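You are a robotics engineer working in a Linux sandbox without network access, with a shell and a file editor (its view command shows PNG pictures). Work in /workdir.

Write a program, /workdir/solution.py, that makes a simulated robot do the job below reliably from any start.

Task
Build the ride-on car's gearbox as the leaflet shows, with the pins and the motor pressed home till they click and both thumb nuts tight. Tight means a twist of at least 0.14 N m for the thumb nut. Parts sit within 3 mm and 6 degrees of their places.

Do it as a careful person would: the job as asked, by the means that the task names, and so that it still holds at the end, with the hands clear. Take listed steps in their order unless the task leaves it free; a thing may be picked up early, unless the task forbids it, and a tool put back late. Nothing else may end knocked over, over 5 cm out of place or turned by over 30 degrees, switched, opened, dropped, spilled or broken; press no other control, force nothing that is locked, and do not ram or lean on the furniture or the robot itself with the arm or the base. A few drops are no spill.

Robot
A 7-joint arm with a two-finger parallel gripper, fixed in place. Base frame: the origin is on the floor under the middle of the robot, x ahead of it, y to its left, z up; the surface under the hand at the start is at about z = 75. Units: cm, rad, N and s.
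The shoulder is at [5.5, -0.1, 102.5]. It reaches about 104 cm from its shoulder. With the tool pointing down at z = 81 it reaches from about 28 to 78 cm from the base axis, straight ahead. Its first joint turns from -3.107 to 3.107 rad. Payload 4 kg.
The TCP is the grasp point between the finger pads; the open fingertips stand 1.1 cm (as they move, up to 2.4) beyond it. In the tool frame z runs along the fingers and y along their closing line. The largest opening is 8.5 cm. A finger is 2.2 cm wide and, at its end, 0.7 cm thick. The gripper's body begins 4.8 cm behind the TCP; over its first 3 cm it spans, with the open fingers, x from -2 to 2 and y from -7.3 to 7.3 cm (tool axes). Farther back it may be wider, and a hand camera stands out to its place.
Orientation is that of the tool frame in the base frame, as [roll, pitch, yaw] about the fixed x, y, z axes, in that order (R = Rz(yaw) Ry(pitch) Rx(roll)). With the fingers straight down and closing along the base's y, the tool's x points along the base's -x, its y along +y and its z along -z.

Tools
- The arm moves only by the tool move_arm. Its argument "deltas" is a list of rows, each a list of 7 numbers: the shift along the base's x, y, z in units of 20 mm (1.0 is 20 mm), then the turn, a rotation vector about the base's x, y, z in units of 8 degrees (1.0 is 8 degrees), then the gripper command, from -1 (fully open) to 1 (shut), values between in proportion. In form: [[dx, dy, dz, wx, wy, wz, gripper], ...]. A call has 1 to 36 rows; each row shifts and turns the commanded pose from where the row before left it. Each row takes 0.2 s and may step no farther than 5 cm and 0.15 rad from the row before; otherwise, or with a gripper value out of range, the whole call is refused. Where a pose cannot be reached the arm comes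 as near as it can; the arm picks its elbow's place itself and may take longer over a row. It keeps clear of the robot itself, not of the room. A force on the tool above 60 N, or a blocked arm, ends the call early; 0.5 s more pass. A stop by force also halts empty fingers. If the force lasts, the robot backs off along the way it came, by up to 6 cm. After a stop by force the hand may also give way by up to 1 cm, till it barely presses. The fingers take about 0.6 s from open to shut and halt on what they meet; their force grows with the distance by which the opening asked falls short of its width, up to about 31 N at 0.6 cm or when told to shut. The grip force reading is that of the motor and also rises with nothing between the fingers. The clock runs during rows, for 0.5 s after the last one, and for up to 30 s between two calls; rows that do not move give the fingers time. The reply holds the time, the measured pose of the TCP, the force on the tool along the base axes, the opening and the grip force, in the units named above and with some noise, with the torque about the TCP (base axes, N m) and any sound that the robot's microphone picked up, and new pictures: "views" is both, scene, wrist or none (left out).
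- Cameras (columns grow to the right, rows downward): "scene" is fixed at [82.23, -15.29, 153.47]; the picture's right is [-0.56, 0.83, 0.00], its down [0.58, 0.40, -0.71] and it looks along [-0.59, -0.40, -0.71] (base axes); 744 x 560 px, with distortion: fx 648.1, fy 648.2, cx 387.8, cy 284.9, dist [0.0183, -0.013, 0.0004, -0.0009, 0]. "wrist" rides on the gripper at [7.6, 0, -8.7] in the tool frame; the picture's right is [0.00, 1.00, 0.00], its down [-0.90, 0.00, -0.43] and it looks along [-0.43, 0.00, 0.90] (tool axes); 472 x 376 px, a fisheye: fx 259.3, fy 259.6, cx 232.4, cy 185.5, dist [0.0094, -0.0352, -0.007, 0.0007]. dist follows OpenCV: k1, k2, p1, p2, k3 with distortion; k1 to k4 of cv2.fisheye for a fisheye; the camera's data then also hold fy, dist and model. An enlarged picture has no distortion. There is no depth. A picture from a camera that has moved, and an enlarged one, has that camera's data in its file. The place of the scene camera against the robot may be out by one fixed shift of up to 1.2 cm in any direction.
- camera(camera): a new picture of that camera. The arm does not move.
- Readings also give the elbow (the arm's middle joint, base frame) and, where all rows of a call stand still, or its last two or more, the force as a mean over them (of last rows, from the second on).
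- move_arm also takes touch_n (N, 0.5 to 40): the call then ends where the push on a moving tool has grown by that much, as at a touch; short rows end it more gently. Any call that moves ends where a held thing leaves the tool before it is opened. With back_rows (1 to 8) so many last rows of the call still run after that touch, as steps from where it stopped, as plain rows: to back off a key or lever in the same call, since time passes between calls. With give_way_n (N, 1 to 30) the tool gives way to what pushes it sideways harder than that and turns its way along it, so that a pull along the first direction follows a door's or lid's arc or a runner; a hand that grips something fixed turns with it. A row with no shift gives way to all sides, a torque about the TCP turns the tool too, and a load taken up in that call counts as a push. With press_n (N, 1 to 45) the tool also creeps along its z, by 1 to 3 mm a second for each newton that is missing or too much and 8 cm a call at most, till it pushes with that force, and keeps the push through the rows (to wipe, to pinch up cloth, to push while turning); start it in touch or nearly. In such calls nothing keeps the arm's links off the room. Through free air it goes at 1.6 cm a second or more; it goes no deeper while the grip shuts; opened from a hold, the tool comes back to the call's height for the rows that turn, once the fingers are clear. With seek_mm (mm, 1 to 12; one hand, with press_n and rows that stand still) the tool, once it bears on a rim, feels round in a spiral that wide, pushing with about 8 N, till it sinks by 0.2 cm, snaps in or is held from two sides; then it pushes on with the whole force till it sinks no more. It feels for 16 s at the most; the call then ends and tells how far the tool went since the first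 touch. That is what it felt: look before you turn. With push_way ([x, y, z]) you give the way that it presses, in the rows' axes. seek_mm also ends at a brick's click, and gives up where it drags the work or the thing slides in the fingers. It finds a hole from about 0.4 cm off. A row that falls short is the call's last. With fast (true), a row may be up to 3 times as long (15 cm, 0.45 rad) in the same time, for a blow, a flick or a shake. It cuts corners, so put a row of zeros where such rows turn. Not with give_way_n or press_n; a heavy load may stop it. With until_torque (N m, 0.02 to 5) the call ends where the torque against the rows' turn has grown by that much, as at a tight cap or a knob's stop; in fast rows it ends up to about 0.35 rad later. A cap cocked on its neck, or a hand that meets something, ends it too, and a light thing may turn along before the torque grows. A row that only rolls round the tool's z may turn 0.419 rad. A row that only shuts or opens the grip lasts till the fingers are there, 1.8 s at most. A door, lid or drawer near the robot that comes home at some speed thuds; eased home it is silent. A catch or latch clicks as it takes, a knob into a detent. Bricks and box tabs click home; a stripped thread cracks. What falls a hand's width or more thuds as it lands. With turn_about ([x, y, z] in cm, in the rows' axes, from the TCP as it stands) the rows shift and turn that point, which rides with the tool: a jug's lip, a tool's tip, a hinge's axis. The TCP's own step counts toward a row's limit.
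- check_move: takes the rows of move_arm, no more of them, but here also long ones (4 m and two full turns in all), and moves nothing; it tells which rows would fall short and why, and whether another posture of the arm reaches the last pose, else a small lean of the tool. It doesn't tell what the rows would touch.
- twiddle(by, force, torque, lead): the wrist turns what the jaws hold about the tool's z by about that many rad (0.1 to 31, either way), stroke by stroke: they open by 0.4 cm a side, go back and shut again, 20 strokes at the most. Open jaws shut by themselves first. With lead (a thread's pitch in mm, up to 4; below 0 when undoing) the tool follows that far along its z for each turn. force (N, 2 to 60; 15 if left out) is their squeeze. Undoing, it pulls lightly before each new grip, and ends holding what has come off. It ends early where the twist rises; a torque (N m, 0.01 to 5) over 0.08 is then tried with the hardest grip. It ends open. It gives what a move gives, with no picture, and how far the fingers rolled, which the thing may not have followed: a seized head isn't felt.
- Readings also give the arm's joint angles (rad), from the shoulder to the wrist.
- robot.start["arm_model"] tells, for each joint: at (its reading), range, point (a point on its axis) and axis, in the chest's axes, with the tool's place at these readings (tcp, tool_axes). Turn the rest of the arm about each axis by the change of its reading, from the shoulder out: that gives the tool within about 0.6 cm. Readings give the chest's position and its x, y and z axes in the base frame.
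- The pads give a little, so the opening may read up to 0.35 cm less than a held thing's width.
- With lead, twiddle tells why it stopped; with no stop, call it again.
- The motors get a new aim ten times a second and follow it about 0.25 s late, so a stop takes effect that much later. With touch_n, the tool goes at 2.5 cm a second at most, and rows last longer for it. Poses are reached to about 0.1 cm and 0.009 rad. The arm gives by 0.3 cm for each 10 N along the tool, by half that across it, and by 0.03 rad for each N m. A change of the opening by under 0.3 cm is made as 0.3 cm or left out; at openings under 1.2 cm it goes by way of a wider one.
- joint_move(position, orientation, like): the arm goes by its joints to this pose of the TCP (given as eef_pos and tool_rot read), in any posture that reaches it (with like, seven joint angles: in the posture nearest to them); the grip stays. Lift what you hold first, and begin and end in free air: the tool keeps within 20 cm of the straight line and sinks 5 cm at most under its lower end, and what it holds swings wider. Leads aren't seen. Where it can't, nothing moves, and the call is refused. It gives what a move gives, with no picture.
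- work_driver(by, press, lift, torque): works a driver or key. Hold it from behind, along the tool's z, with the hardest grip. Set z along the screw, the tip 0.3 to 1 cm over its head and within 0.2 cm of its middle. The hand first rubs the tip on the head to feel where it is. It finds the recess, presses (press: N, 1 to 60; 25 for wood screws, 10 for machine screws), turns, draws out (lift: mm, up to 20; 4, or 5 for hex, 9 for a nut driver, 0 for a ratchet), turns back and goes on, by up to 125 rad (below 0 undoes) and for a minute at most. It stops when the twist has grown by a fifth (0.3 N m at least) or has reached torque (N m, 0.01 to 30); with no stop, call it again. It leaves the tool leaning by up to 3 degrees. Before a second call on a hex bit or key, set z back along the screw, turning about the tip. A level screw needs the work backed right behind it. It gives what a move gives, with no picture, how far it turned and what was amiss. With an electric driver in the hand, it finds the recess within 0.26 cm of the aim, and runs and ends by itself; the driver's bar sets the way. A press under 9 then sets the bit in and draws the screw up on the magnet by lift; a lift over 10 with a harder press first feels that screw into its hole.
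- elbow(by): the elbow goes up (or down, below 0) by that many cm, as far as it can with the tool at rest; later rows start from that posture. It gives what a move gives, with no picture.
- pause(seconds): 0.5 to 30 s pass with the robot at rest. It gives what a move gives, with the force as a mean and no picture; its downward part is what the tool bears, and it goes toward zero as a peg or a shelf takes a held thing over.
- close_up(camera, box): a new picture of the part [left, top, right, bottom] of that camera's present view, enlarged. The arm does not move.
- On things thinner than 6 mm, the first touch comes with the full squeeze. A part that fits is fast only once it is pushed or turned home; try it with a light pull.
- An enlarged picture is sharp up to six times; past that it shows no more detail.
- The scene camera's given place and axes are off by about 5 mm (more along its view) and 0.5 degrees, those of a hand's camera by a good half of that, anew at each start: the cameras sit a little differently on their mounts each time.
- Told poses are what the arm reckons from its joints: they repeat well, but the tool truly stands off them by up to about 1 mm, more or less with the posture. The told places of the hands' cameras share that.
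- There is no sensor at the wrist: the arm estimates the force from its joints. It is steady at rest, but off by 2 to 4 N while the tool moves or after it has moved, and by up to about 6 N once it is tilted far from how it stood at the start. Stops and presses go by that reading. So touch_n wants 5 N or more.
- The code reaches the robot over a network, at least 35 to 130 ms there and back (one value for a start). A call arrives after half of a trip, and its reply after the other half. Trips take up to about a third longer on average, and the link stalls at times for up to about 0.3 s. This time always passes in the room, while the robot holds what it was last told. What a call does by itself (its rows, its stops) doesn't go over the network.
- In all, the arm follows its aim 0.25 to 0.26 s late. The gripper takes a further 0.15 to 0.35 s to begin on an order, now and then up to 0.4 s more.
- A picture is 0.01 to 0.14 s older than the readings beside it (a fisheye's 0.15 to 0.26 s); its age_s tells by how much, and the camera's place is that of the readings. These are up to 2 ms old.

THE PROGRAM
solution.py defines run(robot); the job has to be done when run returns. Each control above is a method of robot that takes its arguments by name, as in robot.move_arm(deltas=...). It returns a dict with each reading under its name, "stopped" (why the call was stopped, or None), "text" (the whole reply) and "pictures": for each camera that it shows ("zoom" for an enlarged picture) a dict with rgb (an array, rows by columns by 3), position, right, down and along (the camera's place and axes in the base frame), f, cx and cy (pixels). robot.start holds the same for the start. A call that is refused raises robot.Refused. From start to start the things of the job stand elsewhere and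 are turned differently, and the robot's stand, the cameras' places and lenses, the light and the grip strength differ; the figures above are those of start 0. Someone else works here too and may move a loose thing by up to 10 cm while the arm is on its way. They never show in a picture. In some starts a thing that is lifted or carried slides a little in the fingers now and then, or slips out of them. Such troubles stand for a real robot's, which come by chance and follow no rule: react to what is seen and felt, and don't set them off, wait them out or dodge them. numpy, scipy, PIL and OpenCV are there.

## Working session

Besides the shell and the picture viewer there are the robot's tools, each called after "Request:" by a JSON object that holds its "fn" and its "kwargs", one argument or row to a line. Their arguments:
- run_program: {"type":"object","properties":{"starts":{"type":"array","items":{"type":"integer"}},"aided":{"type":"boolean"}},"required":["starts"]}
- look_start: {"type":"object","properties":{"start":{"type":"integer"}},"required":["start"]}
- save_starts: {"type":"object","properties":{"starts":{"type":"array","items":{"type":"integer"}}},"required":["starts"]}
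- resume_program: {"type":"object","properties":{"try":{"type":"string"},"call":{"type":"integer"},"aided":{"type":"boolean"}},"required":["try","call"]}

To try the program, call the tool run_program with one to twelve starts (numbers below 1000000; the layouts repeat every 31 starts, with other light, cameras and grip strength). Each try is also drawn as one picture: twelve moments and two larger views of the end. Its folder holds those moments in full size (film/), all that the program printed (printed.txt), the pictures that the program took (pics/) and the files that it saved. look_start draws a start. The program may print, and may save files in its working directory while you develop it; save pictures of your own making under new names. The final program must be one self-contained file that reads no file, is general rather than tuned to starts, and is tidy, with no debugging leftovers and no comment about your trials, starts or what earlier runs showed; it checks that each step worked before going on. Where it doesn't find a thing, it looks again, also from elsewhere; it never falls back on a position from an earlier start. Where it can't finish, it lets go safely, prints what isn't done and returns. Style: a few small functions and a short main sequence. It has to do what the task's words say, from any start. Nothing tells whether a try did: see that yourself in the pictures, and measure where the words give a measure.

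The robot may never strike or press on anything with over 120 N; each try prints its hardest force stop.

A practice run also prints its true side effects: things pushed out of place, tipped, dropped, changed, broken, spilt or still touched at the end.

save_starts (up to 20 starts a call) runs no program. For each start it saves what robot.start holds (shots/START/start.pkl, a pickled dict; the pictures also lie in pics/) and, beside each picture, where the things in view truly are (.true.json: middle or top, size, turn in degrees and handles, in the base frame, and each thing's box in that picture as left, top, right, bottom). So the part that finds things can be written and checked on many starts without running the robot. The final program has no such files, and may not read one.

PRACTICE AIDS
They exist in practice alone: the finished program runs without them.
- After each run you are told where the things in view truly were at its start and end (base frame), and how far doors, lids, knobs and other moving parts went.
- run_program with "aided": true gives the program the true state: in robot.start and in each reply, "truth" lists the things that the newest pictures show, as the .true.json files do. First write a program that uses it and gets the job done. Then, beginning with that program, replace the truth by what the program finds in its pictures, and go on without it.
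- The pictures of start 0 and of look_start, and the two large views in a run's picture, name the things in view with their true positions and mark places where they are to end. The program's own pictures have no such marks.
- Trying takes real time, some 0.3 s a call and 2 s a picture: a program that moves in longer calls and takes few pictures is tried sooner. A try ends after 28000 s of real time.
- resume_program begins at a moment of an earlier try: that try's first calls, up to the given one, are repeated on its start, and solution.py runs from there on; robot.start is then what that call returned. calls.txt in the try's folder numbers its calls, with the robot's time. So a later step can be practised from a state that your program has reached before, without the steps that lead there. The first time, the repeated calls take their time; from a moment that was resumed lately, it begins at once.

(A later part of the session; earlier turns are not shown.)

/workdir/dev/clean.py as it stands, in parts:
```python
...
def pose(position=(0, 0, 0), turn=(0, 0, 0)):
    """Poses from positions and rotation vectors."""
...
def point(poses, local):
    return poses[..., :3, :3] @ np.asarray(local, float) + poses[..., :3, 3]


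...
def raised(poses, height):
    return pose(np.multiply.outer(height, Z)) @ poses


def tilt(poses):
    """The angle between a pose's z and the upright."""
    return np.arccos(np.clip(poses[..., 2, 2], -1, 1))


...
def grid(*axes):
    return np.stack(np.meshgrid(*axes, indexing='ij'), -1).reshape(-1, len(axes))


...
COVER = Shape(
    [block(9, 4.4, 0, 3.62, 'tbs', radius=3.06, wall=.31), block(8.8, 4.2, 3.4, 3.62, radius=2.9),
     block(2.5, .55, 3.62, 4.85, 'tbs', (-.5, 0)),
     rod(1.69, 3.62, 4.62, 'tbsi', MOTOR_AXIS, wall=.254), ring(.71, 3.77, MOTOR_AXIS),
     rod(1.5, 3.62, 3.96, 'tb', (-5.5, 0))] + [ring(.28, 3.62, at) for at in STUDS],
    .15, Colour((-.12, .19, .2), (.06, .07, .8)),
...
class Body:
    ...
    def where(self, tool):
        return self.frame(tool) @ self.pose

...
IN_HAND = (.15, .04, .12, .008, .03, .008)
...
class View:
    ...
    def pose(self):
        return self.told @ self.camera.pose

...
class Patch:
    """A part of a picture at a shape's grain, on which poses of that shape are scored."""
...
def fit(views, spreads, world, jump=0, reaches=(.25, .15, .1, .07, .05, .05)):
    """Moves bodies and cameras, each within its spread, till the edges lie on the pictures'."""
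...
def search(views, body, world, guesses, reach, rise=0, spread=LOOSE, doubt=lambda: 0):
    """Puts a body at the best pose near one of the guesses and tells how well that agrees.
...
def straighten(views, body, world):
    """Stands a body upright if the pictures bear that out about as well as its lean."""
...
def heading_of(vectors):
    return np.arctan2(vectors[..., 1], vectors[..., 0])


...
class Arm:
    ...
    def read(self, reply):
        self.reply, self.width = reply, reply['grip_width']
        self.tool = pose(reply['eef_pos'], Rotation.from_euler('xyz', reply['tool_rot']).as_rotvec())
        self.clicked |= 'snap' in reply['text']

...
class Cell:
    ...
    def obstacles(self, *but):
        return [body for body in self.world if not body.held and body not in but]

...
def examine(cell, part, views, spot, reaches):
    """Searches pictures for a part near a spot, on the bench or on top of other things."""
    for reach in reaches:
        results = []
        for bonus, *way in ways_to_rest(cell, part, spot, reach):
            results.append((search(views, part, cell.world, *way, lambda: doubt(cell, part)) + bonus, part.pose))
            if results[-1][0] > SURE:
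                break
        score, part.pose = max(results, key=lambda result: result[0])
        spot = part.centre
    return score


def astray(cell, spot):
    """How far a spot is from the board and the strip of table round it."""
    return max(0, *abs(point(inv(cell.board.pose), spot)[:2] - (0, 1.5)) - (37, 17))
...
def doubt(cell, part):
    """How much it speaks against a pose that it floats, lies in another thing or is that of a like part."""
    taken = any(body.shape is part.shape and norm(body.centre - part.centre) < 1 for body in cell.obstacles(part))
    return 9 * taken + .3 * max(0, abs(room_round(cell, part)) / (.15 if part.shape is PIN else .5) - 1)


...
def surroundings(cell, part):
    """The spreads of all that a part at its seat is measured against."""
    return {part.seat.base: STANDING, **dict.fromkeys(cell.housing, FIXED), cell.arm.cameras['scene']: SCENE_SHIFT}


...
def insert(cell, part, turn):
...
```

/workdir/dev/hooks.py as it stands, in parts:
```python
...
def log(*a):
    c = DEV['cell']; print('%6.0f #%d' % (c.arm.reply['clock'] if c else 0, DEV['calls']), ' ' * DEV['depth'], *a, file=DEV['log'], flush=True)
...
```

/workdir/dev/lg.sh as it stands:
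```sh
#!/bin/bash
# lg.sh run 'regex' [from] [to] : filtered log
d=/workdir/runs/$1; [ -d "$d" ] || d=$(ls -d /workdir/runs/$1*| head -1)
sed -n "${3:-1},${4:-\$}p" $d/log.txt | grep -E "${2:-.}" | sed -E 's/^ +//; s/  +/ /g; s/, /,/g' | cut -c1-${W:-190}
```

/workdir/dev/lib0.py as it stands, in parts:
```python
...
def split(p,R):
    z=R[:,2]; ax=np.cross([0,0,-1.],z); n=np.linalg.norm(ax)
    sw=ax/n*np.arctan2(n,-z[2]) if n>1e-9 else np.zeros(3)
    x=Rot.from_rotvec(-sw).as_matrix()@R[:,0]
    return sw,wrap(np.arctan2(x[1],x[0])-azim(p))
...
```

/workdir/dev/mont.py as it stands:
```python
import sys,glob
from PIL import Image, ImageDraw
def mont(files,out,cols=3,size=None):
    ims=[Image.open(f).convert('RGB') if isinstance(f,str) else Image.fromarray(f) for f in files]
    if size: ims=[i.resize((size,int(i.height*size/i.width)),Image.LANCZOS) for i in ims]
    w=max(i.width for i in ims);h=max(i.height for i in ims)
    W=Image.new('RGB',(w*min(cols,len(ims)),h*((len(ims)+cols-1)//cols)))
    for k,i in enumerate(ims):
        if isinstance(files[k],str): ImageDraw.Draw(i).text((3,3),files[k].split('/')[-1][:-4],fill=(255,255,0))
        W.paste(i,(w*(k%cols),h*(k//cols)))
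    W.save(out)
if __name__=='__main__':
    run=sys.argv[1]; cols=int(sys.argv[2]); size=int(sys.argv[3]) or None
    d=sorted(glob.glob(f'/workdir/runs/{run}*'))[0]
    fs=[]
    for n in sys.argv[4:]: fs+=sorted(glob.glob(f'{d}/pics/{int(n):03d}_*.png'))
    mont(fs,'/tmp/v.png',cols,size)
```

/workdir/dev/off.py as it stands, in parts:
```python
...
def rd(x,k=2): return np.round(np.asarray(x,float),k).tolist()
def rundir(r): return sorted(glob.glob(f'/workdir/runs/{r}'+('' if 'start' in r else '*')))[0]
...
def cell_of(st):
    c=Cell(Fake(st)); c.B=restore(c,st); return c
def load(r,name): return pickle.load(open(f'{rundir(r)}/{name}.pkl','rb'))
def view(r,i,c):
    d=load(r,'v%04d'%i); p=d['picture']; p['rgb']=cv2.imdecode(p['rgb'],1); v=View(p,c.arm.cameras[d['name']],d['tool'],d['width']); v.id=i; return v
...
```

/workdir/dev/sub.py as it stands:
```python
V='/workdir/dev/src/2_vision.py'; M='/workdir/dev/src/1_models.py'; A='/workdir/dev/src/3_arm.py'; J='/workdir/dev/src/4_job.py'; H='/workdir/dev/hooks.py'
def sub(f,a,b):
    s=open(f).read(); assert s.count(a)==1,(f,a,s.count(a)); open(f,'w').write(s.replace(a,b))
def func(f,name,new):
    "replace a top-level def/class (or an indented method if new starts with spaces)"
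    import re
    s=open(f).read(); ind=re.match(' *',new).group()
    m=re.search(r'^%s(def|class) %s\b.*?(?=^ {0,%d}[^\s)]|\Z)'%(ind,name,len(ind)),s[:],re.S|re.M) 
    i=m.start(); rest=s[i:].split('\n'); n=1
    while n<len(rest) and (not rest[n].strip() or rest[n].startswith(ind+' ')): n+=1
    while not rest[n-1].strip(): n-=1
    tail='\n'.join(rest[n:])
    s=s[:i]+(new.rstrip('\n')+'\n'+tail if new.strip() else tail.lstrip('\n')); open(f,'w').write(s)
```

View /tmp/v.png

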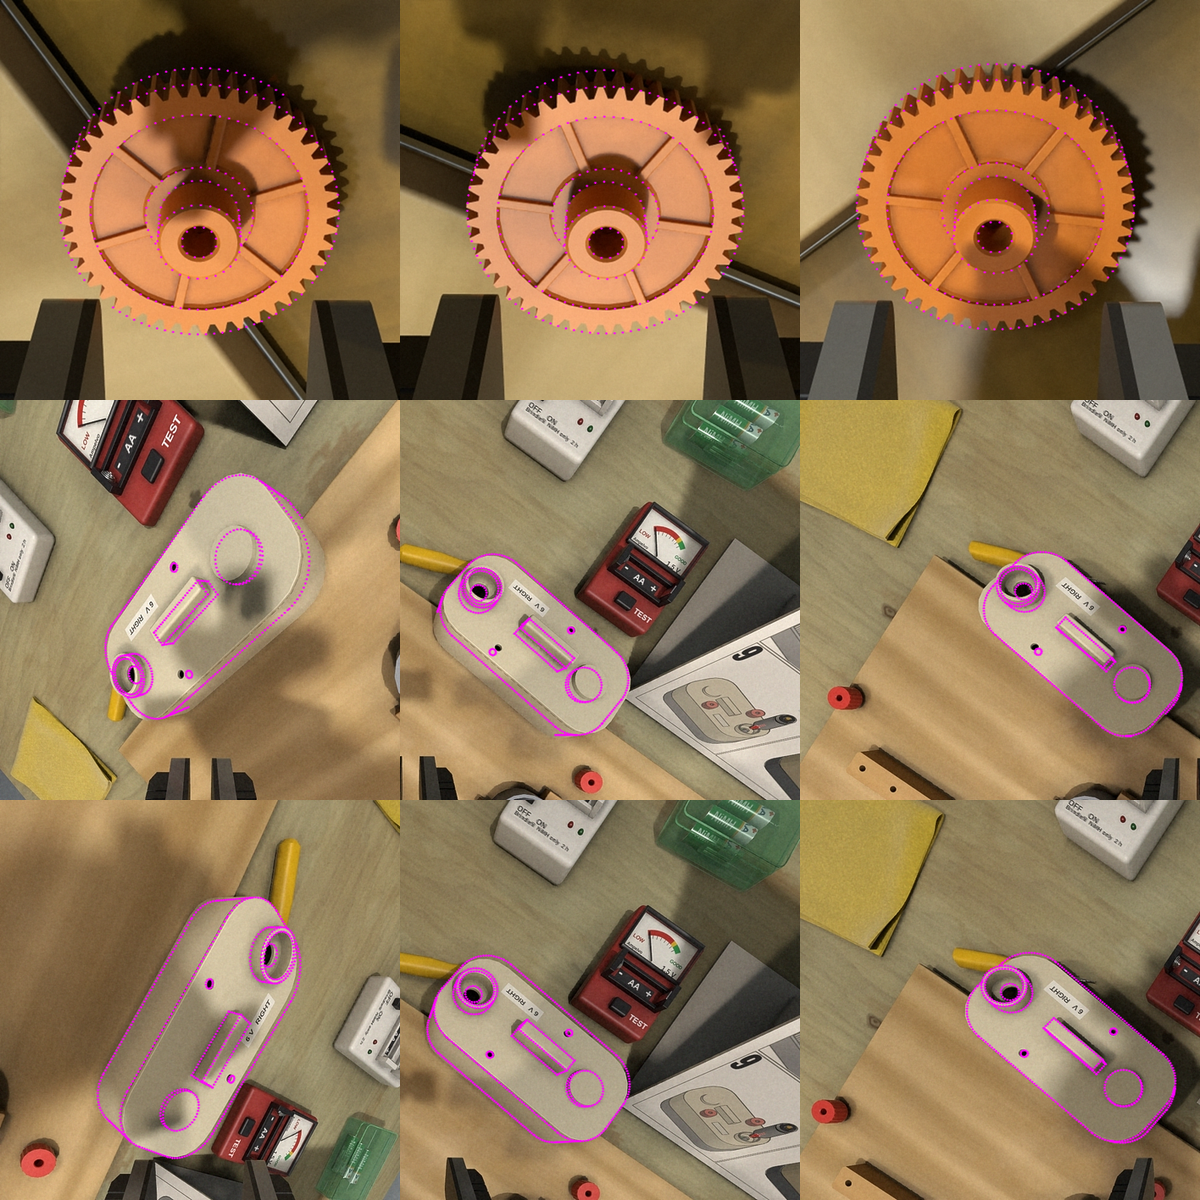

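```bash
cd /workdir/dev; python3 - <<'E'
import glob,re
ok=[];no=[]
for d in sorted(glob.glob('/workdir/runs/02[0-4]*')):
    try: L=open(d+'/log.txt').read().split('\n')
    except: continue
    for i,l in enumerate(L):
        if 'choose_grasp' in l and 'none' not in l and 'choose_grasp' not in L[i+1]:
            m=re.search(r'fit\d+ \[\d+\] (.*?) d(\[.*?\]).* a\[(.*?)\]',L[i+1])
            if m: (no if 'no longer' in L[i+2] else ok).append((float(m.group(3)),m.group(1),d.split('/')[-1]))
print(len(ok),sorted(ok)[:14]); print(sorted(no))
E
python3 - <<'E'
import sys; sys.path.insert(0,'/workdir/dev')
from sub import *
sub(J,'''        spot = part.centre
    return score
''','''        spot = part.centre
    if part.shape is COVER:
        leans = pose(spot, grid(*[np.linspace(-.3, .3, 7)] * 2, [0])) @ pose(-spot)
        score = search(views, part, cell.world, leans @ part.pose, 1, 1, doubt=lambda: doubt(cell, part))
    return score
''')
E
cat > b_cov.py <<'E'
from off import *
import re
from multiprocessing import Pool
def job(r):
    L=open(rundir(r)+'/log.txt').read().split('\n'); out=[]
    for i,l in enumerate(L):
        if re.search('inspect \w+ cover',l):
            j=i
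            while 'search' not in L[j]: j-=1
            while 'search' in L[j-1] and L[j-1].split('#')[1][:4]==L[j].split('#')[1][:4]: j-=1
            f=load(r,'f%03d'%int(re.search(r'search(\d+)',L[j]).group(1))); c=cell_of(f['before']); p=c.cover; V=[view(r,k,c) for k in f['views']]; t=time.time()
            s=examine(c,p,V,p.centre,[2]); T=inv(c.case.pose)@p.pose; fit(V, {p: (.3, .3, .3, .1, .1, .1)}, c.world, reaches=(.1, .07, .05, .05))
            if tilt(p.pose)<.2: straighten(V,p,c.world)
            T=inv(c.case.pose)@p.pose
            out.append('%s %.2f %s t%.1f y%.1f %.0fs | %s'%(r,s,rd(T[:3,3]),np.degrees(tilt(T)),np.degrees(heading_of(T[:,0])),time.time()-t,l.split('cover')[1]))
    print('\n'.join(out),flush=True)
if __name__=='__main__': Pool(2).map(job,[os.path.basename(d) for d in sorted(glob.glob('/workdir/runs/'+sys.argv[1]+'*'))],1)
E
time OMP_NUM_THREADS=1 python3 b_cov.py 024 | cut -c1-170
```

```text
335 [(0.61, 'orange gear', '022_start47'), (0.61, 'orange gear', '024_start35'), (0.62, 'green gear', '022_start37'), (0.63, 'orange gear', '022_start33'), (0.63, 'orange gear', '022_start40'), (0.63, 'orange gear', '024_start45'), (0.65, 'green gear', '024_start32'), (0.65, 'green gear', '024_start45'), (0.66, 'green gear', '022_start42'), (0.66, 'green gear', '022_start47'), (0.66, 'green gear', '024_start62'), (0.66, 'orange gear', '024_start44'), (0.67, 'cover', '023_start37'), (0.67, 'green gear', '022_start40')]
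[(-0.28, 'blue gear', '024_start34'), (-0.22, 'thumb nut 1', '022_start33'), (-0.21, 'orange gear', '024_start32'), (-0.2, 'output gear', '022_start39'), (-0.19, 'green gear', '022_start31'), (-0.14, 'orange gear', '022_start49'), (0.01, 'output gear', '022_start39'), (0.19, 'pin 3', '020_start9'), (0.51, 'green gear', '022_start39'), (0.51, 'orange gear', '024_start36'), (0.55, 'orange gear', '024_start36')]
024_start32 1.59 [-24.06, 12.08, 0.1] t0.3 y47.0 5s |  [-24.06, 12.09, 0.1] t0.3 y47.0 ERR@387 [-0.1, -0.1, -0.1] tilt 0/2 
024_start35 1.65 [-31.9, 2.37, -0.08] t0.1 y-172.0 4s |  [-31.89, 2.37, -0.08] t0.1 y-172.0 ERR@351 [0.0, 0.0, -0.0] tilt 0/0 
024_start35 1.65 [-31.83, 2.08, -0.06] t0.1 y-171.7 4s |  [-31.82, 2.08, -0.06] t0.1 y-171.8 ERR@366 [0.1, 0.1, 0.0] tilt 0/0 
024_start34 1.52 [-25.98, 8.3, -0.07] t0.1 y57.2 5s |  [-25.98, 8.3, -0.07] t0.1 y57.2 ERR@345 [0.1, 0.1, -0.0] tilt 0/0 
024_start34 0.57 [-20.02, 4.88, -0.17] t4.9 y51.8 8s |  [-19.92, 4.75, -0.21] t0.7 y50.9 ERR@361 [-1.2, 0.1, -0.2] tilt 1/0 
024_start34 1.61 [-20.85, 5.72, -0.05] t0.1 y37.5 5s |  [-20.85, 5.72, -0.05] t0.1 y37.5 ERR@375 [0.1, 0.1, -0.0] tilt 0/0 
024_start36 1.70 [-27.08, 10.35, 0.06] t0.1 y-99.1 5s |  [-27.08, 10.35, 0.05] t0.1 y-99.1 ERR@414 [-0.0, -0.0, -0.0] tilt 0/1 
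024_start36 1.62 [0.08, 0.09, 2.14] t0.1 y-0.4 3s |  [0.08, 0.09, 2.14] t0.1 y-0.3 ERR@455 [0.0, -0.1, -0.0] tilt 0/0 
024_start41 1.70 [-23.85, 9.07, -0.09] t0.1 y41.5 5s |  [-23.85, 9.07, -0.09] t0.1 y41.5 ERR@321 [0.0, -0.0, -0.0] tilt 0/0 
024_start43 1.75 [-21.84, 11.9, 0.12] t0.2 y-54.1 5s |  [-21.84, 11.9, 0.12] t0.2 y-54.1 ERR@307 [0.0, 0.0, -0.0] tilt 0/1 
024_start44 1.68 [-31.09, 5.49, -0.03] t0.1 y87.4 5s |  [-31.09, 5.49, -0.03] t0.1 y87.4 ERR@364 [0.1, 0.1, -0.0] tilt 0/0 
024_start48 1.77 [-21.53, 4.23, 0.0] t0.1 y-22.8 5s |  [-21.53, 4.23, 0.0] t0.1 y-22.8 ERR@326 [0.0, -0.0, 0.0] tilt 0/0 
024_start50 1.74 [-27.29, 4.15, -0.04] t0.1 y172.2 5s |  [-27.28, 4.15, -0.04] t0.1 y172.2 ERR@329 [0.0, -0.0, -0.0] tilt 0/0 
024_start62 1.70 [-28.87, 6.03, 0.01] t0.2 y-86.9 5s |  [-28.87, 6.03, 0.01] t0.2 y-86.9 ERR@351 [-0.0, -0.0, -0.0] tilt 0/0 
024_start45 1.61 [-15.37, 13.78, -0.1] t0.1 y171.3 5s |  [-15.37, 13.78, -0.1] t0.1 y171.3 ERR@352 [0.1, -0.0, -0.0] tilt 0/0 
024_start45 1.58 [-15.23, 14.47, -0.16] t14.5 y174.5 8s |  [-15.25, 14.83, -0.67] t5.7 y174.0 ERR@368 [0.0, -0.0, -0.4] tilt 6/15 
024_start45 1.53 [-15.34, 14.94, -0.3] t13.1 y174.1 5s |  [-15.33, 15.19, -0.28] t9.4 y173.6 ERR@382 [0.0, -0.1, 0.0] tilt 9/13 
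024_start64 1.72 [-22.14, 12.74, 0.17] t0.2 y105.4 5s |  [-22.14, 12.74, 0.17] t0.2 y105.3 ERR@377 [-0.0, -0.0, -0.0] tilt 0/1 /workdir/dev/b_cov.py:7: SyntaxWarning: invalid escape sequence '\w'
  if re.search('inspect \w+ cover',l):

real	0m49.523s
user	1m33.923s
sys	0m0.470s
```

```bash
cd /workdir; R='choose_grasp|pick|=====|SETBACK|check|inspect|!|lower|gap|drag|set_down|DROP|end,|HOME|home'; W=170 dev/lg.sh 024_start36 "$R" | awk '/===== cover/{f=1} /===== motor/{f=0} f' | grep -v 'attempt SET'; W=170 dev/lg.sh 022_start39 "$R" | awk '/===== green/{f=1} /===== cover/{f=0} f' | grep -v 'attempt SET' | head -8; echo; grep -h 'not home' runs/024*/log.txt | cut -c1-80; grep -h -E 'check.*cover|check' runs/02[24]*/log.txt | grep -oE 'left -?[0-9.]+' | sort | uniq -c | sort -k3 -g | awk '{printf "%s:%s ", $3,$1}'
```

```text
929 #406 ===== cover
948 #414 inspect True cover [-27.08,10.35,0.05] t0.1 y-99.1 ERR@414 [-0.0,-0.0,-0.0] tilt 0/1 
948 #414 choose_grasp cover cost 4.92 lean 42 slant 42 w 1.2 at [0.3,0.0,6.32] twist 122 
969 #419 pick w 1.19 hand [4.05,-0.0,4.86] ax [-0.669,0.0,-0.743] 
988 #427 measure_gap hand [4.02,0.02,4.92] ax [-0.666,-0.008,-0.746] ERR@427 [-0.1,0.0,0.5] tilt 0/2 
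996 #434 lower 0.55 of 0.40 off [-0.01,-0.0] lag 0.02 F [1.4,0.2,0.4] 
1001 #438 lower 1.00 of 1.60 off [-0.01,-0.07] lag 0.38 F [-0.1,1.7,6.8] 
1005 #443 check [0.05,0.01,2.67] t0.3 y0.0 left 0.54 off [-0.03,-0.05] ERR@443 [-0.0,0.0,0.5] tilt 0/0 
1005 #443 attempt cover not home 
1032 #455 inspect True cover [0.08,0.09,2.14] t0.1 y-0.3 ERR@455 [0.0,-0.1,-0.0] tilt 0/0 
1032 #455 attempt cover HOME 
1032 #455 ===== thumb nut 1
1050 #462 inspect True thumb nut 1 [-6.68,12.6,-0.09] t0.1 y172.7 ERR@462 [0.0,-0.1,-0.0] tilt 0/0 
1050 #462 choose_grasp thumb nut 1 cost 1.70 lean 12 slant 12 w 2.2 at [-0.19,0.05,2.71] twist 4 
1066 #467 pick w 2.11 hand [-0.32,-0.0,2.82] ax [0.208,0.0,-0.978] 
1072 #473 measure_gap hand [-0.3,0.0,2.8] ax [0.207,-0.001,-0.978] ERR@473 [-0.0,-0.0,0.0] tilt 0/0 
1083 #484 lower 0.48 of 0.45 off [0.04,0.01] lag 0.04 F [1.8,-0.1,1.1] 
1085 #486 lower 0.73 of 0.70 off [0.01,0.01] lag 0.05 F [1.8,0.1,0.5] 
1090 #491 check [-1.57,-3.1,6.33] t0.5 y40.2 left 0.43 off [-0.02,-0.02] ERR@491 [0.0,-0.1,-0.0] tilt 1/0 
1100 #500 ! fingers rolled: 15.359
1180 #511 ! fingers rolled: 15.359
1256 #518 ! fingers rolled: 7.505
1256 #518 ! stopped: the twist at the wrist rose to the torque asked for
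1300 #521 check [-1.62,-3.15,5.87] t0.6 y20.2 left -0.03 off [-0.02,0.05] ERR@521 [0.0,-0.0,-0.0] tilt 1/0 
1300 #521 attempt thumb nut 1 HOME 
1300 #521 ===== thumb nut 2
1315 #527 inspect True thumb nut 2 [-0.17,-8.16,-0.02] t0.1 y-171.9 ERR@527 [-0.0,-0.0,0.0] tilt 0/0 
1315 #527 choose_grasp thumb nut 2 cost 0.82 lean 0 slant 0 w 2.2 at [0.0,0.0,2.66] twist -24 
1330 #532 pick w 2.21 hand [-0.01,-0.0,2.57] ax [-0.0,0.0,-1.0] 
1335 #538 measure_gap hand [-0.02,0.0,2.59] ax [0.001,-0.001,-1.0] ERR@538 [0.1,-0.0,-0.0] tilt 1/0 
1343 #545 lower 0.52 of 0.45 off [0.03,-0.02] lag 0.09 F [2.0,-1.1,-0.3] 
1345 #547 lower 0.73 of 0.70 off [-0.01,-0.0] lag 0.10 F [1.2,-0.7,-0.2] 
1350 #552 check [2.39,3.09,6.36] t0.5 y25.2 left 0.46 off [-0.0,0.01] ERR@552 [0.0,-0.1,-0.0] tilt 1/0 
1359 #561 ! fingers rolled: 15.359
1439 #572 ! fingers rolled: 15.359
1516 #580 ! fingers rolled: 7.069
1516 #580 ! stopped: the twist at the wrist rose to the torque asked for
1559 #583 check [2.45,3.08,5.9] t0.6 y-3.9 left -0.00 off [-0.05,-0.02] ERR@583 [-0.0,0.0,0.0] tilt 1/0 
1559 #583 attempt thumb nut 2 HOME 
834 #393 ===== green gear
855 #400 inspect True green gear [33.83,-12.59,-1.24] t35.6 y1.6 ERR@400 [-0.0,-0.1,-0.1] tilt 36/35 
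855 #400 choose_grasp green gear cost 1.67 lean 0 slant 36 w 1.3 at [-0.0,0.0,4.29] twist -17 
865 #402 pick SETBACK it is no longer there
889 #412 inspect True green gear [33.83,-12.55,-1.26] t33.6 y-1.1 ERR@412 [0.0,-0.1,-0.1] tilt 34/35 
889 #412 choose_grasp green gear cost 1.67 lean 0 slant 34 w 1.3 at [-0.0,0.0,4.29] twist -80 
908 #417 pick w 1.29 hand [0.03,-0.0,4.34] ax [0.0,0.0,-1.0] 
915 #423 measure_gap hand [-0.05,0.01,4.24] ax [0.02,-0.001,-1.0] ERR@423 [0.0,-0.0,0.1] tilt 0/2 

  1005 #443  attempt cover not home 
   802 #413  attempt thumb nut 1 not home 
-0.15:1 -0.13:1 -0.11:3 -0.10:9 -0.09:21 -0.08:28 -0.07:34 -0.06:25 -0.05:2 -0.04:8 -0.03:9 -0.02:9 -0.01:12 -0.00:4 0.00:5 0.01:13 0.02:14 0.03:15 0.04:22 0.05:18 0.06:14 0.07:4 0.08:3 0.09:2 0.10:1 0.11:1 0.12:2 0.15:1 0.16:1 0.30:1 0.34:1 0.35:1 0.36:1 0.37:3 0.39:3 0.40:4 0.41:4 0.42:6 0.43:5 0.44:1 0.45:6 0.46:3 0.47:2 0.48:2 0.54:1 0.59:1 0.61:1 
```

```bash
cd /workdir; R='choose_grasp|pick|=====|SETBACK|check|inspect|!|lower|gap|drag|set_down|DROP|end,|HOME|home'; r=$(grep -l 'nut 1 not home' runs/024*/log.txt | cut -d/ -f2); echo $r; W=170 dev/lg.sh $r "$R" | awk '/===== thumb nut 1/{f=1} /===== thumb nut 2/{f=0} f' | grep -v 'attempt SET' | head -12; echo; for r in runs/024*; do echo $(basename $r) $(grep -E 'lower' $r/log.txt | awk '{ if ($4+0 < 0.25) n++ } END {print "misses", n+0}') $(grep -c 'dragging True' $r/log.txt) $(grep -c thud $r/log.txt) $(tail -1 $r/log.txt); done; grep -h 'gap' runs/024*/log.txt | grep -oE 'ERR@[0-9]+ \[.*\] tilt.*' | awk -F'[][]' '{split($2,a,", "); if (a[3]>0.15||a[3]<-0.15||a[1]>.15||a[1]<-.15||a[2]>.15||a[2]<-.15) print}'
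```

```text
024_start44
741 #395 ===== thumb nut 1
763 #403 inspect True thumb nut 1 [9.28,-14.78,-0.5] t89.7 y-93.3 ERR@403 [0.2,0.1,-0.2] tilt 90/90 
763 #403 choose_grasp thumb nut 1 cost 9.69 lean 84 slant 7 w 2.2 at [-1.9,0.0,1.0] twist -20 (6s)
785 #408 pick w 2.12 hand [0.75,-0.0,2.03] ax [-0.995,0.0,-0.105] 
802 #413 set_down [22.64,-0.94,0.52] t31.5 y-165.1 
802 #413 attempt thumb nut 1 not home 
829 #424 inspect True thumb nut 1 [23.38,-0.81,-0.14] t0.1 y82.5 ERR@424 [0.1,-0.1,-0.1] tilt 0/0 
829 #424 choose_grasp thumb nut 1 cost 0.66 lean 0 slant 0 w 2.2 at [-0.0,0.0,2.66] twist 56 
847 #429 pick w 2.20 hand [0.03,-0.0,2.63] ax [0.0,0.0,-1.0] 
854 #435 measure_gap hand [0.05,-0.01,2.6] ax [-0.006,-0.002,-1.0] ERR@435 [0.1,0.0,-0.1] tilt 0/0 
861 #441 lower 0.50 of 0.45 off [-0.03,0.03] lag -0.08 F [-0.4,1.1,1.7] 
864 #443 lower 0.72 of 0.70 off [0.01,0.0] lag -0.05 F [-0.5,0.6,1.1] 

024_start32 misses 0 0 0 1482 #596 end, real 2954 s TODO []
024_start34 misses 1 1 0 1527 #577 end, real 2950 s TODO []
024_start35 misses 0 0 0 1334 #557 end, real 2630 s TODO []
024_start36 misses 1 1 1 1831 #691 end, real 3593 s TODO ['motor']
024_start41 misses 0 0 0 1280 #516 end, real 2634 s TODO []
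024_start43 misses 0 0 0 1257 #509 end, real 2547 s TODO []
024_start44 misses 1 1 0 1434 #590 end, real 2803 s TODO []
024_start45 misses 1 1 1 1459 #587 end, real 2906 s TODO []
024_start48 misses 0 0 0 1294 #523 end, real 2559 s TODO []
024_start50 misses 0 0 0 1321 #535 end, real 3028 s TODO []
024_start62 misses 1 1 0 1315 #554 end, real 2785 s TODO []
024_start64 misses 1 1 1 1462 #591 end, real 2880 s TODO []
ERR@48 [-0.1, 0.2, -0.1] tilt 0/0 
ERR@82 [-0.1, 0.0, -1.0] tilt 1/2 
ERR@139 [-0.0, 0.1, -0.4] tilt 0/3 
ERR@45 [0.1, 0.2, -0.1] tilt 0/0 
ERR@423 [0.1, 0.2, -0.1] tilt 0/0 
ERR@183 [0.0, -0.2, -0.1] tilt 1/6 
ERR@427 [-0.1, 0.0, 0.5] tilt 0/2 
ERR@332 [0.0, 0.0, 0.4] tilt 0/1 
ERR@88 [0.1, 0.1, -0.8] tilt 0/1 
ERR@483 [-0.0, 0.0, -0.2] tilt 1/1 
```

```bash
cd /workdir; for r in 34 36 44 45 62 64; do echo "-- $r"; W=150 dev/lg.sh 024_start$r 'lower|gap|drag|pick|!|check' | grep -B3 -A4 'dragging True'; done; grep -E 'measure_gap.*ERR@(82|139|88|332) ' runs/024*/log.txt | cut -c1-170
```

```text
-- 34
161 #39 pick w 0.47 hand [-0.12,-0.0,5.84] ax [0.0,0.0,-1.0] 
168 #45 measure_gap hand [-0.1,-0.03,5.8] ax [-0.001,0.003,-1.0] ERR@45 [0.1,0.2,-0.1] tilt 0/0 
177 #53 lower 0.16 of 0.30 off [0.05,0.04] lag 0.80 F [-3.9,1.3,11.8] 
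179 #56 dragging True 
184 #60 ! heard: snap
185 #60 lower 0.99 of 1.20 off [0.09,0.01] lag 0.78 F [-2.7,0.9,9.8] CLICK 
189 #65 check [-4.71,-0.0,0.23] t0.5 y131.9 left -0.07 off [0.01,0.01] ERR@65 [0.0,0.1,-0.1] tilt 0/1 
244 #77 pick w 0.47 hand [-0.4,-0.0,5.91] ax [0.105,0.0,-0.995] 
-- 36
241 #57 pick w 0.49 hand [0.01,-0.0,5.82] ax [0.0,0.0,-1.0] 
249 #63 measure_gap hand [-0.03,0.01,5.88] ax [0.006,-0.002,-1.0] ERR@63 [-0.0,-0.0,-0.1] tilt 0/0 
258 #71 lower 0.17 of 0.30 off [0.16,-0.06] lag 0.79 F [-2.4,-0.5,9.1] 
260 #74 dragging True 
267 #79 lower 0.39 of 1.20 off [0.33,-0.16] lag 1.10 F [-2.6,-2.7,11.4] 
271 #84 check [-4.7,-0.0,0.89] t0.3 y135.2 left 0.59 off [-0.0,0.01] ERR@84 [0.0,-0.0,-0.2] tilt 0/0 
281 #90 ! heard: snap
284 #93 check [-4.7,-0.0,0.22] t0.5 y151.5 left -0.08 off [-0.0,0.0] ERR@93 [0.0,-0.0,-0.0] tilt 0/0 
-- 44
140 #42 pick w 0.48 hand [-0.02,-0.0,5.88] ax [0.0,0.0,-1.0] 
147 #48 measure_gap hand [-0.04,-0.02,5.83] ax [0.007,-0.002,-1.0] ERR@48 [0.1,0.1,-0.1] tilt 0/0 
157 #57 lower 0.14 of 0.30 off [0.13,-0.04] lag 0.74 F [-2.4,1.0,12.3] 
160 #60 dragging True 
165 #65 ! heard: snap
166 #65 lower 1.03 of 1.20 off [0.2,0.02] lag 0.77 F [-1.4,1.3,12.1] CLICK 
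171 #70 check [-4.73,0.02,0.22] t0.3 y161.2 left -0.08 off [0.04,0.01] ERR@70 [0.1,0.0,-0.1] tilt 0/1 
202 #82 pick w 0.48 hand [-0.03,-0.0,5.84] ax [0.0,0.0,-1.0] 
-- 45
200 #56 pick w 0.47 hand [-0.06,-0.0,5.82] ax [-0.0,0.0,-1.0] 
207 #62 measure_gap hand [-0.05,-0.01,5.78] ax [-0.006,-0.0,-1.0] ERR@62 [0.0,0.0,0.0] tilt 0/0 
217 #71 lower 0.18 of 0.30 off [0.06,-0.09] lag 0.74 F [-3.3,2.3,16.3] 
220 #74 dragging True 
225 #78 ! heard: snap
226 #78 lower 1.01 of 1.20 off [0.05,0.01] lag 0.66 F [-2.3,3.3,14.2] CLICK 
231 #83 check [-4.7,-0.01,0.23] t0.7 y146.0 left -0.07 off [-0.0,0.01] ERR@83 [0.0,-0.0,-0.0] tilt 1/1 
261 #94 pick w 0.47 hand [-0.13,-0.0,5.89] ax [0.0,0.0,-1.0] 
-- 62
127 #39 pick w 0.49 hand [0.0,-0.0,5.87] ax [0.0,0.0,-1.0] 
135 #45 measure_gap hand [-0.0,0.0,5.82] ax [0.002,0.001,-1.0] ERR@45 [0.0,0.0,-0.1] tilt 0/0 
145 #54 lower 0.17 of 0.30 off [0.06,-0.13] lag 0.77 F [-3.1,-0.4,11.4] 
147 #57 dragging True 
157 #65 lower 1.28 of 1.20 off [0.13,-0.29] lag 0.92 F [-1.0,0.0,12.4] 
162 #70 check [-4.7,-0.01,0.33] t0.6 y102.8 left 0.03 off [0.0,0.01] ERR@70 [-0.1,0.0,-0.5] tilt 1/0 
174 #80 ! heard: snap
178 #83 check [-4.7,-0.02,0.24] t0.9 y108.2 left -0.06 off [-0.0,0.02] ERR@83 [-0.1,-0.0,-0.0] tilt 1/1 
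-- 64
132 #41 pick w 0.48 hand [0.09,-0.0,5.89] ax [0.0,0.0,-1.0] 
140 #47 measure_gap hand [0.1,-0.0,5.93] ax [-0.002,0.001,-1.0] ERR@47 [-0.0,-0.0,-0.1] tilt 0/0 
148 #54 lower 0.10 of 0.30 off [0.14,-0.04] lag 0.76 F [-1.4,1.1,9.9] 
150 #57 dragging True 
156 #63 ! heard: snap
157 #63 lower 1.00 of 1.20 off [0.21,-0.04] lag 0.91 F [-0.6,2.1,11.2] CLICK 
162 #68 check [-4.69,-0.01,0.24] t0.7 y118.8 left -0.06 off [-0.01,0.0] ERR@68 [-0.0,-0.1,-0.0] tilt 1/1 
191 #79 pick w 0.48 hand [0.07,-0.0,5.84] ax [0.0,0.0,-1.0] 
runs/024_start32/log.txt:   263 #82  measure_gap hand [0.08, -0.05, 6.71] ax [-0.002, 0.007, -1.0] ERR@82 [-0.1, 0.0, -1.0] tilt 1/2 
runs/024_start32/log.txt:   377 #139  measure_gap hand [0.06, 0.02, 5.91] ax [-0.012, -0.001, -1.0] ERR@139 [-0.0, 0.1, -0.4] tilt 0/3 
runs/024_start41/log.txt:   654 #332  measure_gap hand [-0.61, 0.47, 6.16] ax [0.195, -0.001, -0.981] ERR@332 [0.0, 0.0, 0.4] tilt 0/1 
runs/024_start44/log.txt:   209 #88  measure_gap hand [-0.04, -0.02, 6.66] ax [0.007, 0.005, -1.0] ERR@88 [0.1, 0.1, -0.8] tilt 0/1 
```

```bash
cd /workdir; W=190 dev/lg.sh 024_start32 'fit|lower|gap|drag|pick|!|check' | awk '{n=substr($2,2)+0} n>=74 && n<=108'; echo; W=190 dev/lg.sh 024_start44 'fit|lower|gap|drag|pick|!|check' | awk '{n=substr($2,2)+0} n>=80 && n<=114';  echo; W=190 dev/lg.sh 024_start32 'fit|lower|gap|drag|pick|!|check' | awk '{n=substr($2,2)+0} n>=130 && n<=160'
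```

```text
252 #75 pick w 0.49 hand [0.1,-0.0,5.86] ax [0.0,0.0,-1.0] 
260 #78 fit64 [78] case d[-0.05,-0.01,0.01] r0.0 a[0.58]
260 #79 fit65 [79] pin 2 d[-0.0,-0.03,-0.0] r0.0 a[0.18]
260 #79 fit66 [79] pin 2 d[0.02,-0.01,-0.0] r0.4 a[0.68]
263 #82 fit67 [82] case d[0.0,-0.0,0.0] r0.0 a[1.26] | scene d[-0.01,0.03,-0.0] r0.0
263 #82 fit68 [78,81,82] pin 2 d[-0.05,-0.0,0.01] r0.5 a[0.57,0.58,1.16] | case d[0.01,0.01,0.01] r0.1 a[0.57,0.51,1.25] | scene d[-0.01,-0.01,0.0] r0.0
263 #82 measure_gap hand [0.08,-0.05,6.71] ax [-0.002,0.007,-1.0] ERR@82 [-0.1,0.0,-1.0] tilt 1/2 
270 #88 lower 0.39 of 0.30 off [0.02,-0.05] lag -0.07 F [-0.9,0.7,-0.6] 
272 #90 lower 1.31 of 1.20 off [0.05,-0.09] lag 0.11 F [-0.9,2.3,4.9] 
277 #95 fit69 [95] case d[0.0,-0.0,-0.0] r0.0 a[1.52] | scene d[-0.03,0.02,-0.01] r0.0
277 #95 fit70 [94,95] pin 2 d[-0.0,0.06,0.03] r0.0 a[1.14,1.45] | case d[0.04,-0.03,0.0] r0.0 a[0.6,1.53] | scene d[0.04,-0.02,-0.0] r0.0
277 #95 check [-0.74,1.06,0.32] t0.4 y-115.7 left 0.02 off [-0.0,-0.0] ERR@95 [-0.1,0.1,-0.5] tilt 0/0 
289 #101 ! heard: snap
293 #104 fit71 [104] case d[0.0,0.0,-0.0] r0.0 a[1.54] | scene d[-0.0,0.0,-0.0] r0.0
293 #104 fit72 [103,104] pin 2 d[0.08,0.04,-0.11] r0.8 a[1.57,1.42] | case d[0.08,0.03,-0.01] r0.0 a[0.7,1.55] | scene d[-0.0,-0.04,0.0] r0.0
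293 #104 check [-0.74,1.05,0.2] t0.3 y78.3 left -0.10 off [-0.0,0.01] ERR@104 [0.0,0.2,-0.1] tilt 0/0 

202 #82 pick w 0.48 hand [-0.03,-0.0,5.84] ax [0.0,0.0,-1.0] 
206 #84 fit44 [84] case d[0.01,0.02,0.01] r0.1 a[0.55]
206 #85 fit45 [85] pin 2 d[0.0,-0.02,0.0] r0.1 a[0.5]
206 #85 fit46 [85] pin 2 d[-0.02,0.0,-0.02] r0.3 a[0.8]
209 #88 fit47 [88] case d[-0.0,-0.0,-0.0] r0.0 a[1.12] | scene d[-0.01,-0.02,-0.0] r0.0
209 #88 fit48 [84,87,88] pin 2 d[0.01,0.0,-0.07] r0.3 a[0.83,0.6,0.77] | case d[0.0,0.02,0.0] r0.1 a[0.56,0.48,1.11] | scene d[-0.01,-0.01,-0.0] r0.0
209 #88 measure_gap hand [-0.04,-0.02,6.66] ax [0.007,0.005,-1.0] ERR@88 [0.1,0.1,-0.8] tilt 0/1 
216 #94 lower 0.31 of 0.30 off [0.05,-0.02] lag -0.01 F [-1.6,0.4,2.5] 
219 #96 lower 1.20 of 1.20 off [0.08,-0.04] lag 0.29 F [-2.8,1.9,5.6] 
223 #101 fit49 [101] case d[0.0,0.0,0.0] r0.0 a[1.37] | scene d[0.02,0.04,0.0] r0.0
223 #101 fit50 [100,101] pin 2 d[0.01,-0.01,0.06] r0.4 a[1.21,1.26] | case d[0.02,0.03,-0.0] r0.0 a[0.65,1.37] | scene d[-0.02,-0.02,0.0] r0.0
223 #101 check [-0.75,1.06,0.36] t0.4 y-40.5 left 0.06 off [0.01,0.0] ERR@101 [0.1,0.0,-0.5] tilt 0/0 
240 #111 ! heard: snap
243 #114 fit51 [114] case d[0.0,0.0,-0.0] r0.0 a[1.5] | scene d[0.0,0.0,-0.0] r0.0
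243 #114 fit52 [113,114] pin 2 d[-0.02,-0.01,-0.09] r0.8 a[1.53,1.16] | case d[0.01,-0.01,-0.0] r0.0 a[0.69,1.49] | scene d[0.01,-0.0,-0.0] r0.0
243 #114 check [-0.72,1.05,0.21] t0.4 y142.0 left -0.09 off [-0.02,-0.0] ERR@114 [0.1,0.0,-0.1] tilt 0/0 

374 #133 lower 0.25 of 0.30 off [0.26,-0.19] lag 0.74 F [-1.5,1.4,13.7] 
376 #136 fit92 [135,136] case d[-0.02,0.04,-0.01] r0.1 a[1.36,1.63]
376 #136 dragging False 
377 #139 fit93 [139] case d[-0.0,0.0,-0.0] r0.0 a[1.34] | scene d[0.03,-0.02,0.0] r0.0
377 #139 fit94 [118,138,139] pin 3 d[-0.02,0.0,0.09] r0.6 a[0.79,0.63,1.01] | case d[-0.01,-0.01,0.01] r0.0 a[0.6,0.55,1.34] | scene d[0.02,0.0,-0.0] r0.0
377 #139 measure_gap hand [0.06,0.02,5.91] ax [-0.012,-0.001,-1.0] ERR@139 [-0.0,0.1,-0.4] tilt 0/3 
385 #147 lower 0.36 of 0.30 off [-0.1,-0.04] lag 0.00 F [-0.2,1.8,-1.2] 
392 #153 lower 2.17 of 2.15 off [0.09,-0.09] lag 0.74 F [-2.0,1.4,14.5] 
397 #158 fit95 [158] case d[-0.0,-0.0,0.0] r0.0 a[1.55] | scene d[-0.01,-0.01,0.01] r0.0
397 #158 fit96 [157,158] pin 3 d[-0.06,0.09,0.15] r1.3 a[1.28,0.7] | case d[-0.03,0.03,0.01] r0.1 a[0.54,1.56] | scene d[-0.04,0.01,0.0] r0.0
397 #158 check [1.8,-0.7,0.45] t0.9 y83.0 left 0.15 off [0.01,-0.0] ERR@158 [-0.0,0.1,-0.2] tilt 1/1 
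```

```bash
cd /workdir; python3 dev/off.py 4 320 024_start32 65 66 68 024_start44 45 46 48;  W=190 dev/lg.sh 024_start32 'fit|lower|gap|drag|pick|!|check' | awk '{n=substr($2,2)+0} n>=112 && n<=133'
```

```text
345 #113 fit86 [113] pin 3 d[-0.11,0.01,0.0] r0.1 a[1.45]
352 #116 pick w 0.49 hand [-0.02,-0.0,5.89] ax [0.0,0.0,-1.0] 
358 #118 fit87 [118] case d[-0.02,-0.02,0.0] r0.0 a[0.58]
358 #119 fit88 [119] pin 3 d[0.0,0.03,0.0] r0.1 a[0.6]
358 #119 fit89 [119] pin 3 d[0.07,0.0,-0.0] r0.8 a[0.64]
361 #122 fit90 [122] case d[-0.0,0.0,0.0] r0.0 a[1.33] | scene d[0.01,0.01,0.0] r0.0
361 #122 fit91 [118,121,122] pin 3 d[0.04,-0.01,-0.14] r0.7 a[0.77,0.91,1.13] | case d[0.01,-0.01,-0.01] r0.0 a[0.6,0.54,1.33] | scene d[0.02,0.01,0.0] r0.0
361 #122 measure_gap hand [0.09,0.02,5.82] ax [-0.003,-0.003,-1.0] ERR@122 [-0.0,0.1,-0.1] tilt 0/0 
374 #133 lower 0.25 of 0.30 off [0.26,-0.19] lag 0.74 F [-1.5,1.4,13.7] 
```

View /tmp/v.png

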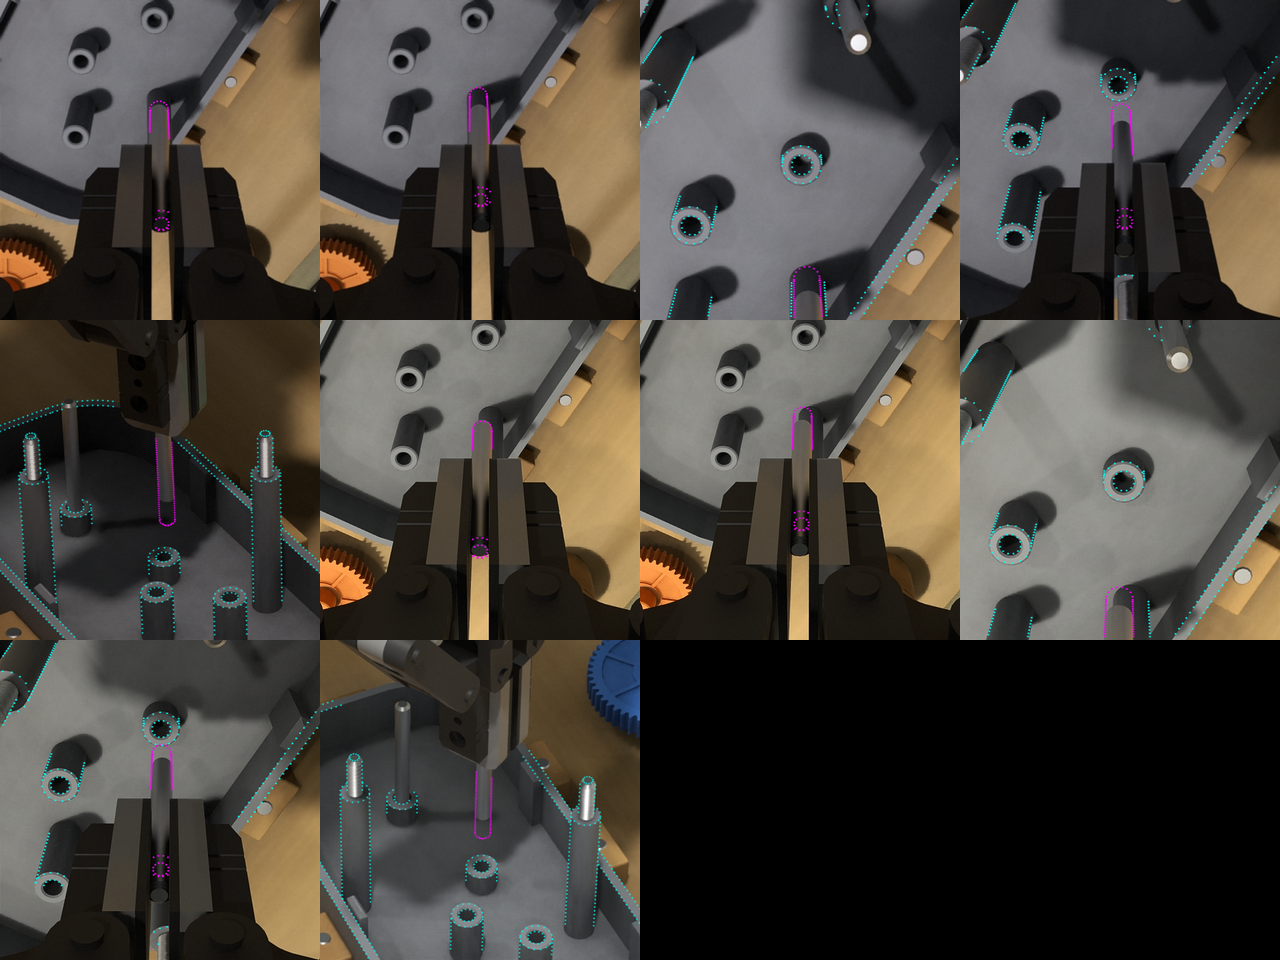

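```bash
cd /workdir/dev; cat > b_gap.py <<'E'
from off import *
import re
from multiprocessing import Pool
def hold(cell, part, views, prior=.4):
    tool, others = cell.arm.tool, cell.obstacles()
    slides = np.arange(-1.4, 1.5, .07)
    places = raised(part.where(tool), -slides)
    patches = [Patch(view, part.shape, point(places[20], part.shape.centre), 1.5, others) for view in views]
    scores = [np.mean([patch.score(place) for patch in patches]) for place in places]
    part.pose = inv(tool) @ places[np.argmax(scores - prior * np.minimum(abs(slides), .3))]
def job(r):
    L=open(rundir(r)+'/log.txt').read().split('\n'); out=[]
    for i,l in enumerate(L):
        m=re.search(r'measure_gap.*ERR@\d+ (\[.*?\])',l)
        if m:
            f=load(r,'f%03d'%int(re.search(r'fit(\d+)',L[i-1]).group(1))); c=cell_of(f['after']); p=c.arm.load
            T=point(p.where(c.arm.tool),p.shape.centre)-eval(m.group(1)); res=[np.array(eval(m.group(1)))]
            for var in (0,1):
                c=cell_of(f['before']); p=c.arm.load; V=[view(r,k,c) for k in f['views']]
                if var: fit(V, {p: IN_HAND, **surroundings(c, p)}, c.world, reaches=(.15, .1))
                hold(c,p,V[1:])
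                fit(V, {p: IN_HAND, **surroundings(c, p)}, c.world, reaches=(.15, .1, .07, .05, .05))
                res.append(point(p.where(c.arm.tool),p.shape.centre)-T)
            if np.abs(res).max()>.24 or np.ptp(res,axis=0).max()>.06: out.append('%s #%s %s %d %s'%(r,l.split('#')[1][:4],p.name,len(V),[rd(x) for x in res]))
    print('\n'.join(out) or r,flush=True)
if __name__=='__main__': Pool(2).map(job,[os.path.basename(d) for d in sorted(glob.glob('/workdir/runs/'+sys.argv[1]+'*'))],1)
E
time OMP_NUM_THREADS=1 python3 b_gap.py '02[24]' | grep '#' | cut -c1-170
```

```text
022_start33 #313  green gear 3 [[-0.1, 0.3, 0.1], [-0.1, 0.3, 0.1], [-0.1, 0.29, 0.1]]
022_start33 #416  thumb nut 1 3 [[-0.1, 0.1, -0.1], [-0.1, 0.1, -0.1], [-0.1, 0.07, -0.02]]
022_start39 #587  thumb nut 2 3 [[0.0, 0.0, 0.1], [-0.02, 0.03, 0.01], [-0.03, 0.02, 0.06]]
022_start42 #94   pin 2 3 [[0.0, -0.1, -1.1], [-0.01, -0.11, -0.08], [0.04, -0.08, 0.02]]
022_start42 #138  pin 3 3 [[0.1, -0.1, -0.0], [0.1, -0.06, -1.55], [0.1, -0.1, 0.0]]
022_start42 #478  motor 3 [[0.1, -0.1, -0.1], [0.08, -0.09, -0.17], [0.08, -0.08, -0.19]]
022_start47 #390  thumb nut 1 3 [[0.0, -0.0, -0.2], [0.01, -0.0, -0.17], [0.01, -0.01, -0.14]]
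024_start32 #82   pin 2 3 [[-0.1, 0.0, -1.0], [-0.1, 0.01, -0.05], [-0.1, 0.01, -0.04]]
024_start32 #139  pin 3 3 [[-0.0, 0.1, -0.4], [0.04, 0.05, -0.13], [-0.0, 0.1, -0.41]]
024_start36 #427  cover 3 [[-0.1, 0.0, 0.5], [-0.08, 0.01, -0.14], [-0.09, 0.01, -0.1]]
024_start41 #332  cover 3 [[0.0, 0.0, 0.4], [-0.03, -0.02, -0.04], [-0.03, -0.01, -0.05]]
024_start43 #356  thumb nut 1 3 [[-0.0, 0.1, -0.0], [0.0, 0.1, 0.0], [0.01, 0.06, 0.07]]
024_start44 #88   pin 2 3 [[0.1, 0.1, -0.8], [0.09, 0.12, 0.02], [0.1, 0.12, 0.03]]
024_start64 #427  thumb nut 1 3 [[-0.0, 0.0, -0.1], [-0.0, -0.0, -0.1], [0.05, -0.01, -0.02]]
real	4m12.744s
user	8m11.503s
sys	0m1.429s
```

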